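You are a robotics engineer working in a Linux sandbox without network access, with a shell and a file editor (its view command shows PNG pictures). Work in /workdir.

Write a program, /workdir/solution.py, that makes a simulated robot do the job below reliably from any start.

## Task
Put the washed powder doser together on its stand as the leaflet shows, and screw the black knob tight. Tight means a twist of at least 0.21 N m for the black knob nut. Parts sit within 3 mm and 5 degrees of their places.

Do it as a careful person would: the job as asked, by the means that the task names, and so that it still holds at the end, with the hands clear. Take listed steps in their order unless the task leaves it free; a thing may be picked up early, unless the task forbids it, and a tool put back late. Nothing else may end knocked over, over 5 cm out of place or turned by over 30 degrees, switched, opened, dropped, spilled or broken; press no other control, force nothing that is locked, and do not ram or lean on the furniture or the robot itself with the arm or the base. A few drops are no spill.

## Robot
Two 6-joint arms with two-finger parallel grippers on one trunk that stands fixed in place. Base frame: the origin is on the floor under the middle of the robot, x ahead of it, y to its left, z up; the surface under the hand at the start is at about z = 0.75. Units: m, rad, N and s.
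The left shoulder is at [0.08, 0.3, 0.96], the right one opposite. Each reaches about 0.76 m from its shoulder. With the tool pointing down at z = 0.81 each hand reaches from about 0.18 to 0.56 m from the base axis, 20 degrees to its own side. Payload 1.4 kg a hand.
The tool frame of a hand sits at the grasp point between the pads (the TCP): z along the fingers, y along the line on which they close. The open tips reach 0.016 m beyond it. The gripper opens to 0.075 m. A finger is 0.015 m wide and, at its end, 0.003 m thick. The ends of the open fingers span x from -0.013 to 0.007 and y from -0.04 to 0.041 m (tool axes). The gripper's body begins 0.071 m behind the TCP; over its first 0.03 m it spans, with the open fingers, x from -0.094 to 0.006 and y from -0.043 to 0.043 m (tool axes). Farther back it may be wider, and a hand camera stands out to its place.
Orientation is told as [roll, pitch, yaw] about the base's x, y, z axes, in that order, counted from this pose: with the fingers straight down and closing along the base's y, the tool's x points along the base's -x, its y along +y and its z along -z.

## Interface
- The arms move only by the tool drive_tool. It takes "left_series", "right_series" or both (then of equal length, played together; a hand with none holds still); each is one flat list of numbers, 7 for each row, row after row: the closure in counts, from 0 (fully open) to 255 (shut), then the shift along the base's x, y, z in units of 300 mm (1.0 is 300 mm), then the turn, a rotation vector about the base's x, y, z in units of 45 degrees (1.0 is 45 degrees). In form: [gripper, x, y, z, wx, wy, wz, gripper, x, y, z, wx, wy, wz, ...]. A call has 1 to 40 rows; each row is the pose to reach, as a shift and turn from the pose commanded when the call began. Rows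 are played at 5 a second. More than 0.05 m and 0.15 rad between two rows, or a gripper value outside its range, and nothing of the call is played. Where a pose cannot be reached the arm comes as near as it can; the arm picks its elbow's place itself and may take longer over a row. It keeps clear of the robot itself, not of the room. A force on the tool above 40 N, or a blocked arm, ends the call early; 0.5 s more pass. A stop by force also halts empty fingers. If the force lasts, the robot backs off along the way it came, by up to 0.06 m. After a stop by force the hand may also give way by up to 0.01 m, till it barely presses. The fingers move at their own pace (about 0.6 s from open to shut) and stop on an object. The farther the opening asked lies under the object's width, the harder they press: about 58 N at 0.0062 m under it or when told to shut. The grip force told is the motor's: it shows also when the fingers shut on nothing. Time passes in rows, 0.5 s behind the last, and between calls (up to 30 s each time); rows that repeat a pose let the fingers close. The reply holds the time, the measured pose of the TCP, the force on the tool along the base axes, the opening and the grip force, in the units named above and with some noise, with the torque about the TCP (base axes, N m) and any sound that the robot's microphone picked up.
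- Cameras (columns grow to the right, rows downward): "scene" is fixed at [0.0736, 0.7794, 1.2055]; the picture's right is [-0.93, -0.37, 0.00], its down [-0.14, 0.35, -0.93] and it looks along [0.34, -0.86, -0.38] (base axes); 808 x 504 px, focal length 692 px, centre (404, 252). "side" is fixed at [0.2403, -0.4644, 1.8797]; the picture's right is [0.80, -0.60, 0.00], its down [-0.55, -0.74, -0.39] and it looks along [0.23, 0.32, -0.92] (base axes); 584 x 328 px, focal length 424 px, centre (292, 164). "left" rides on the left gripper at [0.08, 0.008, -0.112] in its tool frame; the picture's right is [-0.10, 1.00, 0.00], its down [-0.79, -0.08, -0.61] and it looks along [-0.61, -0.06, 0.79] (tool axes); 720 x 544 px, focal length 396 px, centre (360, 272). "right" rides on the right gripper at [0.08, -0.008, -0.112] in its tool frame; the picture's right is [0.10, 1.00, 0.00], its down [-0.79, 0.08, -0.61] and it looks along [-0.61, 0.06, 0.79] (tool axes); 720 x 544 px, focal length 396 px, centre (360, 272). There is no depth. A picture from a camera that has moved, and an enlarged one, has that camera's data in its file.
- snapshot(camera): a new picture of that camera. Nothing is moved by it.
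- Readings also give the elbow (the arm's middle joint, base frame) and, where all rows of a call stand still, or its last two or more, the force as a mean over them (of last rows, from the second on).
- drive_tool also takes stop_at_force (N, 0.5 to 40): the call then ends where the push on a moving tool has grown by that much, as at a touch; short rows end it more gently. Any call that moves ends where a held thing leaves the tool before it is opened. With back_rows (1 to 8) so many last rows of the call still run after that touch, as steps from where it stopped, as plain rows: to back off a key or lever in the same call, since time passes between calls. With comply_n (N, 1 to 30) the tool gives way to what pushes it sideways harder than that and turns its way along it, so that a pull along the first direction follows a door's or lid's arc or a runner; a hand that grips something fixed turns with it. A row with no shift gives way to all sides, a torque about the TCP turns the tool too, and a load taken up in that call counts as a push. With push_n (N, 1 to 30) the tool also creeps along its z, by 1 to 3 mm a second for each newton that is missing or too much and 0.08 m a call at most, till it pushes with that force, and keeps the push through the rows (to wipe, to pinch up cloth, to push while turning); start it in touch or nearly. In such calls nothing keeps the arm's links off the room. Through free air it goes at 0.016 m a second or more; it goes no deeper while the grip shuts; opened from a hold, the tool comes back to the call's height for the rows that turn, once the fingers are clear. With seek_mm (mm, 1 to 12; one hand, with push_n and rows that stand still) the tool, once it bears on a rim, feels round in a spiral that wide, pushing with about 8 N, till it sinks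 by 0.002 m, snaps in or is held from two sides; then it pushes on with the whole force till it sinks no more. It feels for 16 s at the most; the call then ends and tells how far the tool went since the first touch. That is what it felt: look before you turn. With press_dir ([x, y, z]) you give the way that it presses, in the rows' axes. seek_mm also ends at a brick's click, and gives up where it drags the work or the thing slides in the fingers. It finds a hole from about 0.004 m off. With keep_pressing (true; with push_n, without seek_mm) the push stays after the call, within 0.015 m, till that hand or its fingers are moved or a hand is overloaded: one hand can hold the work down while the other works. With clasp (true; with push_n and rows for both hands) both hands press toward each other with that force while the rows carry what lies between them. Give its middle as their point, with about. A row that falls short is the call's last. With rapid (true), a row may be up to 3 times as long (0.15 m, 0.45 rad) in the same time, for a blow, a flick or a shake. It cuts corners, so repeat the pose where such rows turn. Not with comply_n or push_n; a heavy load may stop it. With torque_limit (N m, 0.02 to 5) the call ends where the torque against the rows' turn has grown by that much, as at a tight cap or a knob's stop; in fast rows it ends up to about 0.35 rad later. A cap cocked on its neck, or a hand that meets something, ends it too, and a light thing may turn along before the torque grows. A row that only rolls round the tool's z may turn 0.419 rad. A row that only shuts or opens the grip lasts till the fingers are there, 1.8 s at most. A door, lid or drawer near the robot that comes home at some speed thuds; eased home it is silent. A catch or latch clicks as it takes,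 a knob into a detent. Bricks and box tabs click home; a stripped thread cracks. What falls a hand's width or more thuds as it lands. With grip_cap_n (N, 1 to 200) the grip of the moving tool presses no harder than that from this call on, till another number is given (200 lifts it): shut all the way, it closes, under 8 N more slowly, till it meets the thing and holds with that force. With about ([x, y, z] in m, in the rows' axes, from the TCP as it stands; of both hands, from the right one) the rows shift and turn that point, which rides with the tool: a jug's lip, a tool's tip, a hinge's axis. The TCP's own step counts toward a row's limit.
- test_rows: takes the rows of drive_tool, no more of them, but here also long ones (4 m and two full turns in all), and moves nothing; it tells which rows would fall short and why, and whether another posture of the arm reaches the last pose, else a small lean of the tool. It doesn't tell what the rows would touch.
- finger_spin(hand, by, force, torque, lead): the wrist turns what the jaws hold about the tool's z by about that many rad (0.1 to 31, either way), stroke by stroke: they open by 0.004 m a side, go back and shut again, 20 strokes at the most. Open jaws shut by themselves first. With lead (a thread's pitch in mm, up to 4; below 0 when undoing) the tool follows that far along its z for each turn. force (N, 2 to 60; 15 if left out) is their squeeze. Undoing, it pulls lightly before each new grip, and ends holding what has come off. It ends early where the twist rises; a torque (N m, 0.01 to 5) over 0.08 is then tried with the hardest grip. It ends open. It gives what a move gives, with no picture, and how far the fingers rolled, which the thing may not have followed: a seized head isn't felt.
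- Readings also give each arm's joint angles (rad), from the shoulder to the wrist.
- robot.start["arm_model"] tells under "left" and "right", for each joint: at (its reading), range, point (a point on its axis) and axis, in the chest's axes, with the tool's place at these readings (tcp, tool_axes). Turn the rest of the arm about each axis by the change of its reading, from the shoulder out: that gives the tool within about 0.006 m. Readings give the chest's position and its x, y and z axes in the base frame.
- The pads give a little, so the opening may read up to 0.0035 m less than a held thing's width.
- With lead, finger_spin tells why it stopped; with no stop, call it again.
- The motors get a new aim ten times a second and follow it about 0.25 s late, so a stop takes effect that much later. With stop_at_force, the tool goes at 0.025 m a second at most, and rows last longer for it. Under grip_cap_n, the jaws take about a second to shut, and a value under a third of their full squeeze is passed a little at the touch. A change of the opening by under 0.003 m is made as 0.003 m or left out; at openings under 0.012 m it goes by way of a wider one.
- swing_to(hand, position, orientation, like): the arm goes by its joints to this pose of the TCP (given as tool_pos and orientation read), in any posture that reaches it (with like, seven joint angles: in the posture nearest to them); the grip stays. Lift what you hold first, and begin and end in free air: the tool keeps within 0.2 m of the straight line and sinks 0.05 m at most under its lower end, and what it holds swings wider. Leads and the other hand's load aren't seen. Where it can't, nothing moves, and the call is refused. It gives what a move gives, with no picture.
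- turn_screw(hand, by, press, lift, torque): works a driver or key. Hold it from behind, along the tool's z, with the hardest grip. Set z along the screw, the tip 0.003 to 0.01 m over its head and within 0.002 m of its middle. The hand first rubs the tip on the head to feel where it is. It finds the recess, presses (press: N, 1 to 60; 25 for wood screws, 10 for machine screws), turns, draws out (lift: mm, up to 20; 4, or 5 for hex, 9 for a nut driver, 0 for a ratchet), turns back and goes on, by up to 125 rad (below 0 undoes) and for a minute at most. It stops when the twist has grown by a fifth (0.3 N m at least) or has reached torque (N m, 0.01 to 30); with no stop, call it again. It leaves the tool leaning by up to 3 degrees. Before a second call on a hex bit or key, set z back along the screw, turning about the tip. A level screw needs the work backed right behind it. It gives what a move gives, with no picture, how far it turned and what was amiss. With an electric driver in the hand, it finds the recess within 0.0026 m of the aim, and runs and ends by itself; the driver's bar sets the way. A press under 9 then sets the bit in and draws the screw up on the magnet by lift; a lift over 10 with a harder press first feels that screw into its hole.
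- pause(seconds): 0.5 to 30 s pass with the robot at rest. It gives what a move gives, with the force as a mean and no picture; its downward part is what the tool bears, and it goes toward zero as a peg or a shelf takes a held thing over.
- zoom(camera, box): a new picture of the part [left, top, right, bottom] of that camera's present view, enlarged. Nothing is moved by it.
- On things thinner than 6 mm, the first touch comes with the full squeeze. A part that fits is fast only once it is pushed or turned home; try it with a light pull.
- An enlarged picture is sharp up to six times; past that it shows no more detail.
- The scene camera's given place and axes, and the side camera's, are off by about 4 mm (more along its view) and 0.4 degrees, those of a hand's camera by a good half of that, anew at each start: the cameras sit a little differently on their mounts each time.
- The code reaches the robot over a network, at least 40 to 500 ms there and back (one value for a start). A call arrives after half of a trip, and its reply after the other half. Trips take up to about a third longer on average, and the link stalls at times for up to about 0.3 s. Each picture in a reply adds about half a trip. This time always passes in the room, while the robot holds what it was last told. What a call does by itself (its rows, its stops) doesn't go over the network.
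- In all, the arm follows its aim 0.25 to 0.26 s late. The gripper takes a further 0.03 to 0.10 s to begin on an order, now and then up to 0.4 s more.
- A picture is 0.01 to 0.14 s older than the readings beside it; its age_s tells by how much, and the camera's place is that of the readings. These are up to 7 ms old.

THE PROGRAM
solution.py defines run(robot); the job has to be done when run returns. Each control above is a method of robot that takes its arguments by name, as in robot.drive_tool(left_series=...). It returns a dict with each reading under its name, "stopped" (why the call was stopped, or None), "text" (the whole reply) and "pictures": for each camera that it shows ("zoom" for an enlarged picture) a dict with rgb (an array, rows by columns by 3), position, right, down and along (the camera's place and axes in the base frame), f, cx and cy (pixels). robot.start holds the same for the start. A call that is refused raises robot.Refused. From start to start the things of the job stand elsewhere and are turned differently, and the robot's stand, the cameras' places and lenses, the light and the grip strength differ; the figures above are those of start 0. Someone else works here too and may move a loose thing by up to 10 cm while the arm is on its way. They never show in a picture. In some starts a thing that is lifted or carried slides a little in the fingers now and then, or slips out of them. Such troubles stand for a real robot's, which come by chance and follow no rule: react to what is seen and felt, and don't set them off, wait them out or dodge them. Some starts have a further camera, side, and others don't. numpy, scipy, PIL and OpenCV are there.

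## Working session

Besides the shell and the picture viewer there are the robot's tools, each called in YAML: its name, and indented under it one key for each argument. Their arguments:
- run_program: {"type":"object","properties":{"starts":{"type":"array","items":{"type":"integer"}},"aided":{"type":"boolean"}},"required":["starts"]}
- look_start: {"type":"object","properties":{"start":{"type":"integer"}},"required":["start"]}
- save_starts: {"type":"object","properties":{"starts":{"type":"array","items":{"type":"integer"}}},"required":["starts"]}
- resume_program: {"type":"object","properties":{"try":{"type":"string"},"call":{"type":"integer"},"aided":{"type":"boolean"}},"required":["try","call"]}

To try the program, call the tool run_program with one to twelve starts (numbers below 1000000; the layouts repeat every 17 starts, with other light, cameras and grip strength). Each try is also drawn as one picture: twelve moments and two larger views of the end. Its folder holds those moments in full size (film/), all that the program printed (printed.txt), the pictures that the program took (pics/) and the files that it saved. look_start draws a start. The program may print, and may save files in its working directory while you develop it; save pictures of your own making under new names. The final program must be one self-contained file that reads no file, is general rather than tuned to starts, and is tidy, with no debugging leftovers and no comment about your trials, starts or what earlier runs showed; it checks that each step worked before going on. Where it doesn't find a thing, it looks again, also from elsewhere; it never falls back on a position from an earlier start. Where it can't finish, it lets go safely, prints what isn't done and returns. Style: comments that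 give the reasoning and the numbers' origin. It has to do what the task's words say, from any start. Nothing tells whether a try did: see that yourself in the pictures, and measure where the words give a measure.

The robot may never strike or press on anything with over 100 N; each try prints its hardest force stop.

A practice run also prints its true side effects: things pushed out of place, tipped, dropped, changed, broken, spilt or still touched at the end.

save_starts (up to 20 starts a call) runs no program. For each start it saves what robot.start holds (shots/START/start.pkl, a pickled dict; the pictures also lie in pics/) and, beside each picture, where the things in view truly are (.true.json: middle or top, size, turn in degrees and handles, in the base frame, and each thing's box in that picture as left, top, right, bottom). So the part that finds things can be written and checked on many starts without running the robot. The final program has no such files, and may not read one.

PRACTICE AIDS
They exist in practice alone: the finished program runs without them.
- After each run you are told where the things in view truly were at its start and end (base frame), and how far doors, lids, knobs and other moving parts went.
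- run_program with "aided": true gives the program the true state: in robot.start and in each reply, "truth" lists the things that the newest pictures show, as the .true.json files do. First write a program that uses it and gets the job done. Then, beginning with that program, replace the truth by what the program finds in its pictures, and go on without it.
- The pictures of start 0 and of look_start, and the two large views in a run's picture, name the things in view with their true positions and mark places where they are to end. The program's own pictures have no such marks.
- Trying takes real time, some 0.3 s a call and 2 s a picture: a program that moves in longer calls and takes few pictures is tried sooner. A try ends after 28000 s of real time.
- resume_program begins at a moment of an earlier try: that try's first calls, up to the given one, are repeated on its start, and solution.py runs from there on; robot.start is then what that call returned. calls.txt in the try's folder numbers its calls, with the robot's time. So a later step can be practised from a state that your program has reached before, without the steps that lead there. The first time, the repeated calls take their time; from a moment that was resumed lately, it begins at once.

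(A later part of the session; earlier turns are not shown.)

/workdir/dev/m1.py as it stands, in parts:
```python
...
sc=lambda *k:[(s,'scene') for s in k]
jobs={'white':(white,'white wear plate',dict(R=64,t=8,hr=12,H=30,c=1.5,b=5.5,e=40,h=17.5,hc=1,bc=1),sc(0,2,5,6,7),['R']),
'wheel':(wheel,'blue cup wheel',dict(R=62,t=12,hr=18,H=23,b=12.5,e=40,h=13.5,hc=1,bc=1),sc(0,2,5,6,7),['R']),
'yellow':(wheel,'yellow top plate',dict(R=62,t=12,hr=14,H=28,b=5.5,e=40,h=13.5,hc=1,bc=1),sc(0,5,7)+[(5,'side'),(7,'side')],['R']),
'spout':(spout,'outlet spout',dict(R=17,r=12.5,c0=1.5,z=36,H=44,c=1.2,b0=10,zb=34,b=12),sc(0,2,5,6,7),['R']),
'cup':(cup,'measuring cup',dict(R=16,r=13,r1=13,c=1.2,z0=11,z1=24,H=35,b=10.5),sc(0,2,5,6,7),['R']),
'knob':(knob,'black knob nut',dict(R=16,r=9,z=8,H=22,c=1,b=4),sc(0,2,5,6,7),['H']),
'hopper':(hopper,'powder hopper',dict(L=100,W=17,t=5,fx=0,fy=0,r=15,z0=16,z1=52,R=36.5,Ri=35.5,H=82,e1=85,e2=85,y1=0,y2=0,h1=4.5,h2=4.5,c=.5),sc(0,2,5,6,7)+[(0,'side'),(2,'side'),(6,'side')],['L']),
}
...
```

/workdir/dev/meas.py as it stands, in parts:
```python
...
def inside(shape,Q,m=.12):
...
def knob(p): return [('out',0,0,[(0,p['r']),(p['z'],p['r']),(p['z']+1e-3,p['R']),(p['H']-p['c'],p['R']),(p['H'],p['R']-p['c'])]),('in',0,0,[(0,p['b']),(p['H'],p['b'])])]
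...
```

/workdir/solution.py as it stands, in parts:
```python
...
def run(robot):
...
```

```bash
mkdir -p /workdir/src; cd /workdir/src; cat > 1_shapes.py <<'E'
"""Put the powder doser together on its stand and screw the black knob tight.

The leaflet's order is: spout, white wear plate, blue wheel, three cups, yellow top plate,
hopper, knob.  The fits have about 0.25 mm of play and 1 mm chamfers, while the arms' readings
are millimetres and degrees off.  So all is done by sight: models of the parts are fitted to the
edges in the hand cameras' pictures, one hand watching while the other one puts a part in.

Units are m, rad and N, except in the parts' drawings, which are in mm.  A pose is a 4 x 4 matrix.
"""
import itertools

import cv2
import numpy as np
from scipy.spatial import ConvexHull

MM = 1e-3
DEG = np.pi / 180
TABLE = 0.75                       # the table's height; the arms are calibrated to agree with it
UP = np.array([0.0, 0.0, 1.0])
DOWN = np.diag([-1.0, 1.0, -1.0])  # the tool's axes at orientation [0, 0, 0]


class Trouble(Exception):
    """A step could not be done."""


# ---------------------------------------------------------------------------------------- poses

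def turn(vector):
    return cv2.Rodrigues(np.asarray(vector, float))[0]


def turn_vector(R):
    """Inverse of turn(); cv2's own rounds tiny turns to zero."""
    axis = np.array([R[2, 1] - R[1, 2], R[0, 2] - R[2, 0], R[1, 0] - R[0, 1]]) / 2
    sine, cosine = np.linalg.norm(axis), (np.trace(R) - 1) / 2
    if sine < 1e-4:
        return axis if cosine > 0 else cv2.Rodrigues(np.ascontiguousarray(R))[0].ravel()
    return axis / sine * np.arctan2(sine, cosine)


def pose(position=(0, 0, 0), R=None):
    T = np.eye(4)
    T[:3, 3] = position
    if R is not None:
        T[:3, :3] = R
    return T


def upright(position, yaw=0.0):
    return pose(position, turn(UP * yaw))


def inverse(T):
    return pose(-T[:3, :3].T @ T[:3, 3], T[:3, :3].T)


def apply(T, points):
    return points @ T[:3, :3].T + T[:3, 3]


def shifted(T, shift):
    return pose(T[:3, 3] + shift, T[:3, :3])


def nudged(T, step):
    """T shifted by step[:3] and turned about its own origin by step[3:], both in base axes."""
    return pose(T[:3, 3] + step[:3], turn(step[3:]) @ T[:3, :3])


def step_between(start, end):
    return np.r_[end[:3, 3] - start[:3, 3], turn_vector(end[:3, :3] @ start[:3, :3].T)]


def yaw_of(T):
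    return np.arctan2(T[1, 0], T[0, 0])


def lean_of(T):
    return np.arccos(np.clip(T[2, 2], -1, 1))


def wrapped(angle, period=2 * np.pi):
    return (angle + period / 2) % period - period / 2


def heading(azimuth):
    return np.array([np.cos(azimuth), np.sin(azimuth), 0.0])


def tool_axes(azimuth, tilt):
    """Fingers closing level, pointing toward azimuth and tilted up from straight down."""
    return turn(UP * azimuth) @ turn([0, -tilt, 0]) @ DOWN


def cross(a, b):
    """np.cross along the last axis, without its overhead."""
    return a[..., [1, 2, 0]] * b[..., [2, 0, 1]] - a[..., [2, 0, 1]] * b[..., [1, 2, 0]]


# --------------------------------------------------------------------------------------- shapes

class Shape:
    """A solid made of upright turned pieces, bores through them, and convex blocks.

    A turned piece or bore is (x, y, [(z, radius), ...]); a block is a list of corners.
    The solid's visible edges are its rings, its boxes' edges, the given lines and its outline.
    """
    PITCH = 0.5 * MM  # spacing of the points kept along an edge

    def __init__(self, turned=(), bores=(), boxes=(), blocks=(), lines=()):
        cones, runs = [], []
        for sign, pieces in ((1, turned), (-1, bores)):
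            for x, y, profile in pieces:
                cones += [(x, y, z0, z1, r0, r1, sign / MM)
                          for (z0, r0), (z1, r1) in zip(profile, profile[1:]) if z1 > z0]
                runs += [self.ring(x * MM, y * MM, z * MM, r * MM) for z, r in profile]
        self.cones = np.array(cones, float).reshape(-1, 7) * MM
        blocks, lines = list(blocks), list(lines)
        for low, high in boxes:
            corners = np.array(list(itertools.product(*zip(low, high))))
            blocks.append(corners)
            lines += [(a, b) for a, b in itertools.combinations(corners, 2) if np.sum(a != b) == 1]
        self.blocks = [np.unique(ConvexHull(np.array(b) * MM).equations.round(7), axis=0) for b in blocks]
        self.runs = runs + [self.line(np.array(a) * MM, np.array(b) * MM) for a, b in lines]
        corners = [np.array(b) * MM for b in blocks] + [points for points, _ in self.runs]
        low, high = np.vstack(corners).min(0), np.vstack(corners).max(0)
        self.middle, self.extent, self.height = (low + high) / 2, np.linalg.norm(high - low) / 2, high[2]

    @classmethod
    def ring(cls, x, y, z, radius):
        count = int(2 * np.pi * radius / cls.PITCH)
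        angle = np.arange(count) * 2 * np.pi / count
        c, s = np.cos(angle), np.sin(angle)
        return np.c_[x + radius * c, y + radius * s, z + 0 * c], np.c_[-s, c, 0 * c]

    @classmethod
    def line(cls, a, b):
        length = np.linalg.norm(b - a)
        count = max(1, int(length / cls.PITCH))
        return a + np.outer((np.arange(count) + 0.5) / count, b - a), np.tile((b - a) / length, (count, 1))

    def edges(self, eye, spacing):
        """Points and tangents on all edges as they lie for this eye, hidden ones included."""
        runs = list(self.runs)
        for x, y, z0, z1, r0, r1, sign in self.cones:
            if sign < 0 or z1 - z0 < 3 * MM:
                continue
            away = np.hypot(eye[0] - x, eye[1] - y)
            grazing = (r0 + (r1 - r0) / (z1 - z0) * (eye[2] - z0)) / max(away, MM)
            if abs(grazing) < 1:
                for side in (-1, 1):
                    out = heading(np.arctan2(eye[1] - y, eye[0] - x) + side * np.arccos(grazing))
                    runs.append(self.line([x, y, z0] + r0 * out, [x, y, z1] + r1 * out))
        stride = max(1, round(spacing / self.PITCH))
        return tuple(np.vstack([run[k][stride // 2::stride] for run in runs]) for k in (0, 1))

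    def thickness(self, points, eye):
        """How much of the solid lies between each point and the eye."""
        way = eye - points
        length = np.linalg.norm(way, axis=1)
        way = way / length[:, None]
        way[np.abs(way) < 1e-9] = 1e-9
        total = np.zeros(len(points))
        if len(self.cones):
            x, y, z0, z1, r0, r1, sign = self.cones.T[:, :, None]
            (px, py, pz), (dx, dy, dz) = points.T, way.T
            slope = (r1 - r0) / (z1 - z0)
            radius, growth = r0 + slope * (pz - z0), slope * dz
            a = dx * dx + dy * dy - growth ** 2
            a[np.abs(a) < 1e-12] = 1e-12
            b = (px - x) * dx + (py - y) * dy - radius * growth
            root = np.sqrt(np.maximum(b * b - a * ((px - x) ** 2 + (py - y) ** 2 - radius ** 2), 0))
            first, last = -b / a - root / np.abs(a), -b / a + root / np.abs(a)
            # A ray steeper than the cone's flank stays inside it toward the cone's wide end.
            enter = np.where(a > 0, first, np.where(growth > 0, last, -np.inf))
            leave = np.where(a > 0, last, np.where(growth > 0, np.inf, first))
            ends = (z0 - pz) / dz, (z1 - pz) / dz
            enter = np.maximum(np.maximum(enter, np.minimum(*ends)), 0)
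            leave = np.minimum(np.minimum(leave, np.maximum(*ends)), length)
            total += (sign * np.maximum(leave - enter, 0)).sum(0)
        for planes in self.blocks:
            rate = way @ planes[:, :3].T
            rate[np.abs(rate) < 1e-9] = 1e-9
            reach = -(points @ planes[:, :3].T + planes[:, 3] + 1e-6) / rate
            enter = np.maximum(np.where(rate < 0, reach, 0).max(1), 0)
            leave = np.minimum(np.where(rate > 0, reach, np.inf).min(1), length)
            total += np.maximum(leave - enter, 0)
        return total

    def clearance(self, points):
        """Least distance of the points from the solid with its bores filled; below 0 inside."""
        least = np.inf
        outer = self.cones[self.cones[:, 6] > 0]
        if len(outer):
            x, y, z0, z1, r0, r1, _ = outer.T[:, :, None]
            px, py, pz = points.T
            aside = np.hypot(px - x, py - y) - (r0 + (r1 - r0) * np.clip((pz - z0) / (z1 - z0), 0, 1))
            above = np.maximum(z0 - pz, pz - z1)
            least = (np.hypot(np.maximum(aside, 0), np.maximum(above, 0))
                     + np.minimum(np.maximum(aside, above), 0)).min()
        for planes in self.blocks:
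            least = min(least, (points @ planes[:, :3].T + planes[:, 3]).max(1).min())
        return least


def chamfered_bore(x, y, radius, low, high, chamfer=1.0):
    return x, y, [(low, radius + chamfer), (low + chamfer, radius), (high - chamfer, radius),
                  (high, radius + chamfer)]


# The drawings were measured by fitting them to enlarged pictures (good to about 0.1 mm).
# A part's origin is the middle of its underside.  The stand's is the foot of its spindle, with
# x to the right and y to the rear as the leaflet shows it.
STAND_HEIGHT = 85 * MM
CUP_HOLES = [(0.0, -40.0), (34.64, 20.0), (-34.64, 20.0)]  # on a circle of 40 mm, one in front
STAND = Shape(
    turned=[(0, 0, [(0, 5), (56.1, 5), (57.5, 3.6)]),
            (-86, 40, [(0, 9), (45.5, 9), (45.5, 4), (58, 4), (59.3, 2.7)]),
            (86, 40, [(0, 9), (45.5, 9), (45.5, 3.7), (62.5, 3.7)])],
    bores=[chamfered_bore(0, -40, 12.25, -8, 0)],
    boxes=[((-102, -70, -8), (102, 70, 0)),
           ((-102, -60, -85), (-94, 60, -8)), ((94, -60, -85), (102, 60, -8))])


class Kind:
    """A kind of part: its shape, how it is held and how it goes onto the stand (all in mm).

    face:   height and radii of rings on its top, by which it is looked for
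    grips:  radius of the round that is gripped, height of the fingertips, top of that round
    seat:   where its origin ends up on the stand
    entry:  how far above the seat it first meets what it fits on or in
    period: the turn after which it looks the same; None if it is round
    """

    def __init__(self, name, shape, face, grips, seat, entry, period=None):
        self.name, self.shape, self.period = name, shape, period
        self.face = face[0] * MM, np.array(face[1]) * MM
        self.grips, self.seat, self.entry = np.array(grips) * MM, np.array(seat) * MM, entry * MM


SPOUT = Kind(
    "outlet spout",
    Shape(turned=[(0, 0, [(0, 10.7), (1.3, 12), (36, 12), (36, 17), (43, 17), (44, 16)])],
          bores=[(0, 0, [(0, 10), (34, 10), (44, 11.9)])]),
    face=(44, [11.9, 16.5]), grips=[(17, 32, 43)], seat=(0, -40, -36), entry=36)
WHITE = Kind(
    "white wear plate",
    Shape(turned=[(0, 0, [(0, 64), (8, 64), (8, 12), (28.6, 12), (30, 10.6)])],
          bores=[(0, 0, [(0, 5.25), (30, 5.25)]), chamfered_bore(0, -40, 17.45, 0, 8)]),
    face=(8, [64]), grips=[(12, 11.5, 28)], seat=(0, 0, 0), entry=57.5, period=2 * np.pi)
WHEEL = Kind(
    "blue cup wheel",
    Shape(turned=[(0, 0, [(0, 62), (12, 62), (12, 18), (23.4, 18)])],
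          bores=[(0, 0, [(0, 12.2), (23.4, 12.2)])] + [chamfered_bore(*c, 13.25, 0, 12) for c in CUP_HOLES]),
    face=(12, [62]), grips=[(18, 13.5, 23.4)], seat=(0, 0, 8), entry=22, period=2 * np.pi / 3)
CUP = Kind(
    "measuring cup",
    Shape(turned=[(0, 0, [(0, 11.6), (1.4, 13), (11.6, 13), (11.6, 16), (23.6, 16), (23.6, 13),
                          (33.8, 13), (35.2, 11.6)])],
          bores=[(0, 0, [(0, 10.25), (35.2, 10.25)])]),
    face=(35.2, [10.25, 12.3]), grips=[(16, 13.5, 23.6), (13, 25, 33.8)], seat=(0, 0, 8.4), entry=11.6)
YELLOW = Kind(
    "yellow top plate",
    Shape(turned=[(0, 0, [(0, 62), (12, 62), (12, 14), (28, 14)])],
          bores=[(0, 0, [(0, 5.2), (28, 5.2)])] + [chamfered_bore(*c, 13.35, 0, 12, 1.2) for c in CUP_HOLES]),
    face=(12, [62]), grips=[(14, 14.5, 28)], seat=(0, 0, 32), entry=25.5, period=2 * np.pi / 3)
HOPPER = Kind(
    "powder hopper",
    Shape(turned=[(0, 0, [(6, 15.5), (18, 15.5), (52, 36), (82, 36)])],
          bores=[(0, 0, [(52, 34.8), (82, 34.8)])] + [chamfered_bore(x, 0, 4.25, 0, 6, 0.85) for x in (-86, 86)],
          boxes=[((-100, -18, 0), (100, 18, 6))]),
    face=(82, [35.4]), grips=[(36, 50, 82)], seat=(0, 40, 45.5), entry=17, period=np.pi)
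KNOB = Kind(
    "black knob nut",
    Shape(turned=[(0, 0, [(0, 8.6), (9, 8.6), (9, 15.8), (21, 15.8), (22, 14.8)])],
          bores=[(0, 0, [(0, 4.1), (22, 4.1)])]),
    face=(22, [15.3]), grips=[(16, 5, 21), (16, 9, 21)], seat=(86, 40, 51.5), entry=11)
KINDS = [SPOUT, WHITE, WHEEL, CUP, YELLOW, HOPPER, KNOB]


# The hand, in its tool frame (mm), from the robot's data and from pictures of it.  Each finger
# is a triangular plate, straight on the camera's side (+x) and thickening toward its root.
FULLY_OPEN = 75 * MM
FINGER_SECTIONS = [(16, -5, 3), (-12, -28, 7), (-54, -75, 24), (-71, -94, 26)]  # z, far x, thickness
FINGER_BACK = 7                                                                # near x
FINGERTIP = np.array([FINGER_BACK, 0, 16]) * MM  # the lowest corner when the tool is tilted
HAND_BOXES = [((-94, -43, -85), (8, 43, -54)),     # slides
              ((-74, -30, -200), (-14, 30, -85)),  # motors
              ((-14, -9, -128), (80, 9, -117))]    # the camera's stalk
CAMERA_CUBE = [(89 + dx, y, -121 + dz) for y in (-20, 20) for dx, dz in ((16, 2), (-2, 16), (-16, -2), (2, -16))]


def finger_blocks(opening, margin=0.0):
    blocks = []
    for side in (-1, 1):
        sections = [[(x, side * (opening / MM / 2 + y), z + margin * (z > 0))
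                     for x in (far - margin, FINGER_BACK + margin) for y in (-margin / 2, thick + margin)]
                    for z, far, thick in FINGER_SECTIONS]
        blocks += [a + b for a, b in zip(sections, sections[1:])]
    return blocks


def hand_shape(opening):
    """What the hand hides in a picture, with a margin for its own uncertain place."""
    boxes = [list(itertools.product(*zip(*box))) for box in HAND_BOXES[:2]]
    return Shape(blocks=finger_blocks(opening, margin=1.5) + boxes)


def hand_points(opening):
    """Points along the hand's edges, for keeping it clear of things."""
    points = []
    boxes = [list(itertools.product(*zip(*box))) for box in HAND_BOXES]
    for blocks, pitch in ((finger_blocks(opening), 6), (boxes + [CAMERA_CUBE], 16)):
        for corners in blocks:
            for a, b in itertools.combinations(np.array(corners, float), 2):
                points.append(np.linspace(a, b, 2 + int(np.linalg.norm(b - a) / pitch)))
    points = np.vstack(points)
    return points[np.unique((points / 3).round(), axis=0, return_index=True)[1]] * MM


def finger_outline(opening):
    """The fingers' outline as their own camera sees it, averaged over many camera mountings."""
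    lines = []
    for side in (-1, 1):
        y = opening / MM / 2
        for path in ([(-9.4, y, 9), (-19.1, y, -3), (-26.5, y, -15), (-34.8, y, -27)],
                     [(7.3, y + 3, 9), (7.3, y + 5.2, -3), (7.3, y + 6.9, -13), (7.3, y + 11.8, -25),
                      (7.3, y + 17.7, -39), (7.3, y + 23.4, -53)],
                     [(5.3, y, 14.3), (-2.7, y, 14.3)], [(6.3, y + 0.5, 14.6), (6.3, y + 2.5, 14.6)]):
            path = np.array(path) * [1, side, 1]
            lines += list(zip(path, path[1:]))
    return Shape(lines=lines)


E
cat > 2_vision.py <<'E'
# --------------------------------------------------------------------------------------- vision

class Frame:
    """A pose.  With a covariance (of a step as in nudged()) fit() may change it."""

    def __init__(self, T, covariance=None):
        self.T = T
        self.expect(T, covariance)

    def expect(self, T, covariance):
        self.T, self.prior, self.covariance = T, T, covariance


def spread(level, height, lean, yaw):
    """The covariance of a pose from its four kinds of standard deviation."""
    return np.diag(np.array([level, level, height, lean, lean, yaw]) ** 2)


class Body:
    """A shape in a frame; several can share one, as the cups share the wheel's."""

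    def __init__(self, shape, frame, offset=np.eye(4), kind=None):
        self.shape, self.frame, self.offset, self.kind = shape, frame, offset, kind

    @property
    def T(self):
        return self.frame.T @ self.offset

    @property
    def middle(self):
        return apply(self.T, self.shape.middle)


class View:
    """A picture and the frame of its camera (x right, y down, z along the view)."""

    def __init__(self, picture, frame):
        self.frame, self.rgb = frame, picture["rgb"]
        self.f, self.centre = picture["f"], np.array([picture["cx"], picture["cy"]]) - 0.5
        self.size = np.array(self.rgb.shape[1::-1])
        # The square root evens out the contrast of edges on dark and on bright things.
        self.image = cv2.GaussianBlur(16 * np.sqrt(self.rgb.astype(np.float32) + 4), (0, 0), 0.8)
        self.slopes = [cv2.Sobel(self.image, cv2.CV_32F, *axis, scale=1 / 8) for axis in ((1, 0), (0, 1))]
        self.strength = np.sqrt(sum((s * s).sum(2) for s in self.slopes))
        self.noise = max(0.7, float(np.percentile(self.strength[::3, ::3], 30)))
        self.maps = {}

    @property
    def eye(self):
        return self.frame.T[:3, 3]

    def project(self, points):
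        local = (points - self.eye) @ self.frame.T[:3, :3]
        return self.centre + self.f * local[..., :2] / np.maximum(local[..., 2:], MM)

    def shows(self, pixels, border=4):
        return np.all((pixels > border) & (pixels < self.size - 1 - border), axis=-1)

    def scale(self, point):
        """Pixels per metre at a point."""
        return self.f / max((point - self.eye) @ self.frame.T[:3, 2], 0.05)

    def normals(self, points, tangents):
        """The points' pixels, the edges' normals there, and how long the tangents look."""
        pixels = self.project(points)
        along = (self.project(points + 1e-4 * tangents) - pixels) / 1e-4
        length = np.maximum(np.linalg.norm(along, axis=-1), 1e-9)
        return pixels, along[..., ::-1] * [1, -1] / length[..., None], length

    def nearest_edges(self, pixels, normals, reach):
        """Distance along each normal to the nearest clear edge within reach; nan without one."""
        steps = np.arange(-reach - 1, reach + 1.01, 0.5)
        profile = 0
        for aside in (-2, -1, 0, 1, 2):
            grid = (pixels + aside * normals[:, ::-1] * [1, -1])[:, None] + normals[:, None] * steps[:, None]
            profile = profile + cv2.remap(self.image, grid.astype(np.float32), None, cv2.INTER_LINEAR,
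                                          borderMode=cv2.BORDER_REPLICATE) / 5
        slope = np.linalg.norm(profile[:, 2:] - profile[:, :-2], axis=2)
        before, here, after, steps = slope[:, :-2], slope[:, 1:-1], slope[:, 2:], steps[2:-2]
        merit = ((here > before) & (here >= after) & (here > 1.5 + 1.3 * self.noise)) \
            * np.minimum(here, 12) * np.exp(-0.5 * (steps / (0.6 * reach)) ** 2)
        best = np.arange(len(pixels)), merit.argmax(1)
        between = 0.25 * (before - after)[best] / np.minimum((before - 2 * here + after)[best], -1e-6)
        return np.where(merit[best] > 0, steps[best[1]] + between, np.nan)

    def direction_map(self, blur):
        """Thinned edges as (cos, sin) of twice their direction, smeared over blur pixels."""
        if blur not in self.maps:
            dx, dy = self.slopes
            cos2, sin2 = (dx * dx - dy * dy).sum(2), 2 * (dx * dy).sum(2)
            angle = np.arctan2(sin2, cos2) / 2
            u, v = np.meshgrid(*(np.arange(n, dtype=np.float32) for n in self.size))
            crest = np.ones(angle.shape, bool)
            for side in (-1, 1):
                crest &= self.strength >= cv2.remap(self.strength, u + side * np.cos(angle),
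                                                    v + side * np.sin(angle), cv2.INTER_LINEAR)
            weight = crest / (self.strength ** 2 + (1.5 + 2.5 * self.noise) ** 2)
            self.maps[blur] = 2.5 * blur * cv2.GaussianBlur(np.dstack([cos2 * weight, sin2 * weight]), (0, 0), blur)
        return self.maps[blur]

    def agreement(self, pixels, normals, blur):
        """For each pixel: 1 on an edge with that normal, about 0 on plain or speckled ground."""
        u, v = np.moveaxis(np.clip(pixels + 0.5, 0, self.size - 1).astype(np.int32), -1, 0)
        found = self.direction_map(blur)[v, u]
        nx, ny = np.moveaxis(normals, -1, 0)
        return np.clip(found[..., 0] * (nx * nx - ny * ny) + found[..., 1] * 2 * nx * ny, -0.5, 1) * self.shows(pixels)

    def colour(self, points):
        u, v = np.clip(self.project(points) + 0.5, 0, self.size - 1).astype(int).T
        return np.median(self.rgb[v, u], axis=0)


def unhidden(points, eye, bodies):
    free = np.ones(len(points), bool)
    for body in bodies:
        if free.any():
            to_body = inverse(body.T)
            free[free] = body.shape.thickness(apply(to_body, points[free]), apply(to_body, eye)) < 0.3 * MM
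    return free


def visible_edges(view, body, scene, pixels_apart=4):
    """Points and tangents, in the body's own axes, on those of its edges that the view shows."""
    T = body.T
    points, tangents = body.shape.edges(apply(inverse(T), view.eye), pixels_apart / view.scale(body.middle))
    keep = view.shows(view.project(apply(T, points)))
    keep[keep] = unhidden(apply(T, points[keep]), view.eye, [body] + [b for b in scene if b is not body])
    return points[keep], tangents[keep]


def fit(views, bodies, scene=(), reaches=(6, 4, 3, 2, 2)):
    """Move the free frames of cameras and bodies till the bodies' edges lie on the pictures'.

    Bodies in scene only hide things.  Each round looks for edges within its reach (pixels) and
    takes robust least-squares steps.  Returns for each body the share of its edge points that
    lie within a pixel of an edge, and their number.
    """
    frames = list({id(x.frame): x.frame for x in [*views, *bodies] if x.frame.covariance is not None}.values())
    column = {id(frame): slice(6 * k, 6 * k + 6) for k, frame in enumerate(frames)}
    prior = np.zeros((6 * len(frames),) * 2)
    for frame in frames:
        prior[column[id(frame)], column[id(frame)]] = np.linalg.inv(frame.covariance)
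    scene = list(bodies) + [b for b in scene if b not in bodies]
    for number, reach in enumerate(reaches):
        if number % 3 == 0:
            seen = [(view, body, *visible_edges(view, body, scene)) for view in views for body in bodies]
        rows, misses, weights = [np.zeros((0, len(prior)))], [[]], [[]]
        tally = {body: np.zeros(2) for body in bodies}
        for view, body, points, tangents in seen:
            if not len(points):
                continue
            points = apply(body.T, points)
            pixels, normals, length = view.normals(points, tangents @ body.T[:3, :3].T)
            weight = np.clip(length / view.scale(body.middle), 0.2, 1)  # foreshortened edges crowd
            miss = view.nearest_edges(pixels, normals, reach)
            tally[body] += weight[np.abs(miss) < 1].sum(), weight.sum()
            R = view.frame.T[:3, :3]
            local = (points - view.eye) @ R
            pull = np.c_[normals, -(normals * local[:, :2]).sum(1) / local[:, 2]] @ R.T * view.f / local[:, 2:]
            row = np.zeros((len(points), len(prior)))
            for frame, sign in ((body.frame, 1), (view.frame, -1)):
                if id(frame) in column:
                    row[:, column[id(frame)]] += sign * np.c_[pull, cross(points - frame.T[:3, 3], pull)]
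            found = np.isfinite(miss)
            rows.append(row[found])
            misses.append(miss[found])
            weights.append(weight[found])
        if not frames:
            continue
        J, miss, weight = np.vstack(rows), np.concatenate(misses), np.concatenate(weights)
        home = np.concatenate([step_between(frame.T, frame.prior) for frame in frames])
        step = np.zeros(len(prior))
        for _ in range(6):
            # A point counts as good to a pixel or more, since its neighbours' errors are alike.
            w = weight / (1 + ((miss - J @ step) / (0.3 * reach)) ** 2) ** 2 / (0.5 * reach) ** 2
            normal = J.T @ (J * w[:, None]) + prior
            step = np.linalg.solve(normal, J.T @ (w * miss) + prior @ home)
        posterior = np.linalg.inv(normal)
        for frame in frames:
            frame.T = nudged(frame.T, step[column[id(frame)]])
            frame.posterior = posterior[column[id(frame)], column[id(frame)]]
    return {body: (hits / max(count, 1), count) for body, (hits, count) in tally.items()}


def grid(*ranges):
    """All combinations of steps; each range is (reach to either side, step), or 0 for none."""
    axes = [np.arange(-round(r[0] / r[1]), round(r[0] / r[1]) + 1) * r[1] if r else [0.0] for r in ranges]
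    return np.stack(np.meshgrid(*axes, indexing="ij"), -1).reshape(-1, len(axes))


def slide(views, body, scene, shifts, tolerance, turns=((0, 0, 0),), most=160):
    """Try a body at all these shifts and turns and leave it where it matches the edges best.

    tolerance (m) is how far off an edge may be.  Returns the mean agreement there.
    """
    start, best = body.frame.T, (-1.0, body.frame.T)
    for vector in turns:
        body.frame.T = nudged(start, np.r_[0, 0, 0, vector])
        score, count = np.zeros(len(shifts)), 0
        for view in views:
            points, tangents = visible_edges(view, body, scene)
            stride = 1 + len(points) // most
            points = apply(body.T, points[::stride])
            _, normals, _ = view.normals(points, tangents[::stride] @ body.T[:3, :3].T)
            blur = float(2 ** np.round(np.log2(np.clip(tolerance * view.scale(body.middle), 1, 8))))
            pixels = view.project(shifts[:, None] + points)
            score += view.agreement(pixels, normals, blur).sum(1)
            count += len(points)
        score /= count + 10  # a few stray points are no match
        if score.max() > best[0]:
            best = score.max(), shifted(body.frame.T, shifts[score.argmax()])
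    body.frame.T = best[1]
    return best[0]


def peaks(places, scores, apart, most, least):
    """The best places, no two nearer to each other than apart."""
    scores, found = scores.copy(), []
    while len(found) < most and len(scores) and scores.max() > least:
        found.append(scores.argmax())
        scores[np.linalg.norm(places - places[found[-1]], axis=1) < apart] = -1
    return found


def ring_places(view, kind, scene, places):
    """Those places on the table where the view shows rings like the ones on a part's top."""
    height, radii = kind.face
    places = places[view.shows(view.project(places + UP * height), border=-20)]
    scale = view.scale(places.mean(0)) if len(places) else 0
    around = np.array([heading(a) for a in np.arange(20) * np.pi / 10])
    scores = np.zeros(len(places))
    for radius in radii:
        pixels, normals, _ = view.normals((places[:, None] + UP * height + radius * around).astype(np.float32),
                                          cross(UP, around).astype(np.float32))
        scores += view.agreement(pixels, normals, 1.0 if scale < 1500 else 2.0).mean(1) / len(radii)
    found = places[peaks(places, scores, max(radii), 7 if max(radii) < 0.03 else 3, 0.25)]
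    return found[unhidden(found + UP * (height + MM), view.eye, scene)]


def looks_like(kind, view, body, scene):
    """Whether the colour of a part's top suits its kind, by a wide margin for tinted light."""
    height, radii = kind.face
    radius = {WHITE: 60 * MM, WHEEL: 58 * MM, YELLOW: 58 * MM, KNOB: 10 * MM}.get(kind)
    if radius is None:
        return True
    points = apply(body.T, Shape.ring(0, 0, height, radius)[0][::4])
    points = points[view.shows(view.project(points)) & unhidden(points, view.eye, scene)]
    if len(points) < 5:
        return False
    red, green, blue = view.colour(points)
    return {WHITE: min(red, green, blue) > max(90, 0.6 * max(red, green, blue)),
            WHEEL: blue > 1.5 * red and blue > 1.15 * green,
            YELLOW: red > 1.5 * blue,
            KNOB: max(red, green, blue) < 115}[kind]


def match_on_table(views, kind, T, scene, reach, any_yaw):
    """Fit a part that stands on the table within reach of pose T.  Returns it and how well it fits."""
    body = Body(kind.shape, Frame(T), kind=kind)
    if kind.period and any_yaw:
        turns = np.outer(np.arange(0, kind.period, 4 * DEG), UP)
        slide(views, body, scene, grid((reach, reach / 2), (reach, reach / 2), 0), 2 * MM, turns, most=400)
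    step = max(reach / 8, 0.75 * MM)
    slide(views, body, scene, grid((reach, step), (reach, step), (2 * MM, MM)), step)
    x, y = body.T[:2, 3]
    found = body.T
    body.frame.expect(upright([x, y, TABLE], yaw_of(found)), spread(5 * MM, 2 * MM, 0.6 * DEG, 8 * DEG))
    body.frame.T = found
    share, count = fit(views, [body], scene, reaches=(4, 3, 2, 2))[body]
    body.frame.covariance = None
    if count < 25 or not any(looks_like(kind, view, body, scene) for view in views):
        share = 0.0
    return body, share


def find_stand(view, scene):
    """The stand's pose for a camera whose own pose may still be 6 degrees off, or None.

    Its top and posts are tried all over the table, turned up to 45 degrees from facing the robot.
    """
    places = grid((0.2, 6 * MM), (0.42, 6 * MM), 0) + [0.58, 0, TABLE + STAND_HEIGHT]
    places = places[view.shows(view.project(places))]
    if not len(places):
        return None
    middle = places[np.linalg.norm(view.project(places) - view.size * [0.5, 0.25], axis=1).argmin()]
    guesses = []
    for yaw in np.arange(-135, -44, 4) * DEG:
        body = Body(STAND, Frame(upright(middle, yaw)))
        points, tangents = visible_edges(view, body, (), pixels_apart=14)
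        R = body.T[:3, :3]
        _, normals, _ = view.normals(middle + points @ R.T, tangents @ R.T)
        scores = view.agreement(view.project(places[:, None] + points @ R.T), normals, 4.0).mean(1)
        guesses += [(scores[k], upright(places[k], yaw)) for k in peaks(places, scores, 0.015, 2, 0.05)]
    best = 0.55, None
    for _, T in sorted(guesses, key=lambda guess: -guess[0])[:10]:
        body = Body(STAND, Frame(T, spread(0.03, 0.03, 5 * DEG, 10 * DEG)))
        share, count = fit([view], [body], scene, reaches=(20, 16, 12, 12, 9, 9, 6, 6, 4, 3, 2, 2))[body]
        if share > best[0] and count > 150 and lean_of(body.T) < 12 * DEG:
            best = share, body.T
    return best[1]


E
cd /workdir/dev; cat > t1.py <<'E'
import pickle,time,glob
exec(open('../src/1_shapes.py').read());exec(open('../src/2_vision.py').read())
np.set_printoptions(suppress=True,precision=1,linewidth=200)
def cam(c):
    u,_,v=np.linalg.svd(np.array([c['right'],c['down'],c['along']]).T);return pose(c['position'],u@v)
LOG=pickle.load(open('../runs/005_start0/log.pkl','rb'))
print(len(hand_points(.05)))
k=0
for tag,n,cp,cR,r in LOG:
    if tag!='pic': last=r;continue
    k+=1
    if k%3: continue
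    a,b,c=last[n+'_orientation'];F=pose(last[n+'_tool_pos'],turn([0,0,c])@turn([0,b,0])@turn([a,0,0])@DOWN)
    t=time.time();v=View(r['pictures'][n],Frame(cam(r['pictures'][n])));hand=Body(hand_shape(.075),Frame(F))
    T=find_stand(v,[hand]);print(n,None if T is None else (T[:3,3]*1000,yaw_of(T)/DEG,lean_of(T)/DEG),time.time()-t,v.noise)
    b=Body(STAND,Frame(T));print(fit([v],[b],[hand],(2,))[b])
E
python3 t1.py | paste - -
```

```text
1533	right (array([583.8, -60. , 846. ]), np.float64(-91.46469162339756), np.float64(3.877752165944105)) 2.3325350284576416 0.9270873069763184
(np.float64(0.9117564601446865), np.float64(614.079679610693))	right (array([584.5, -62. , 842.1]), np.float64(-91.69148816316677), np.float64(3.7286410879716994)) 2.277562379837036 0.9573794007301331
(np.float64(0.9089038126081399), np.float64(539.2334567359825))	right (array([584.6, -61. , 842.9]), np.float64(-91.64459696681705), np.float64(4.005812867669602)) 2.0147430896759033 0.9138133525848389
(np.float64(0.8984802356238725), np.float64(555.0375153378559))	right (array([589.7, -59.6, 842.4]), np.float64(-91.67013131145856), np.float64(3.63486213733686)) 2.1569671630859375 0.9373233318328857
(np.float64(0.915643922638512), np.float64(497.2826576525073))	left (array([578.4, -64.6, 829.1]), np.float64(-89.11158282893315), np.float64(1.0847787019594493)) 2.0965230464935303 0.7891687154769897
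(np.float64(0.9287594086501167), np.float64(589.7248529873116))	left (array([578.2, -64.7, 833.1]), np.float64(-89.12388211524501), np.float64(0.5892506634287338)) 2.1480088233947754 0.8560264706611633
(np.float64(0.9425918575979036), np.float64(517.7026797345508))	left (array([573.4, -61.6, 832.5]), np.float64(-89.34175027272188), np.float64(1.779282971781833)) 1.8862478733062744 0.8427932858467102
(np.float64(0.9233132557268732), np.float64(580.0343262684853))	left (array([578.8, -64. , 830.5]), np.float64(-89.14830522559767), np.float64(1.0714720315645614)) 2.3242788314819336 0.8678365349769592
(np.float64(0.9304576343519705), np.float64(627.4194200409042))	left (array([579.7, -63.1, 826.4]), np.float64(-89.11877440654065), np.float64(1.2040602187490264)) 1.9732682704925537 0.8061425089836121
(np.float64(0.9336317062964801), np.float64(502.27316019546885))	
```

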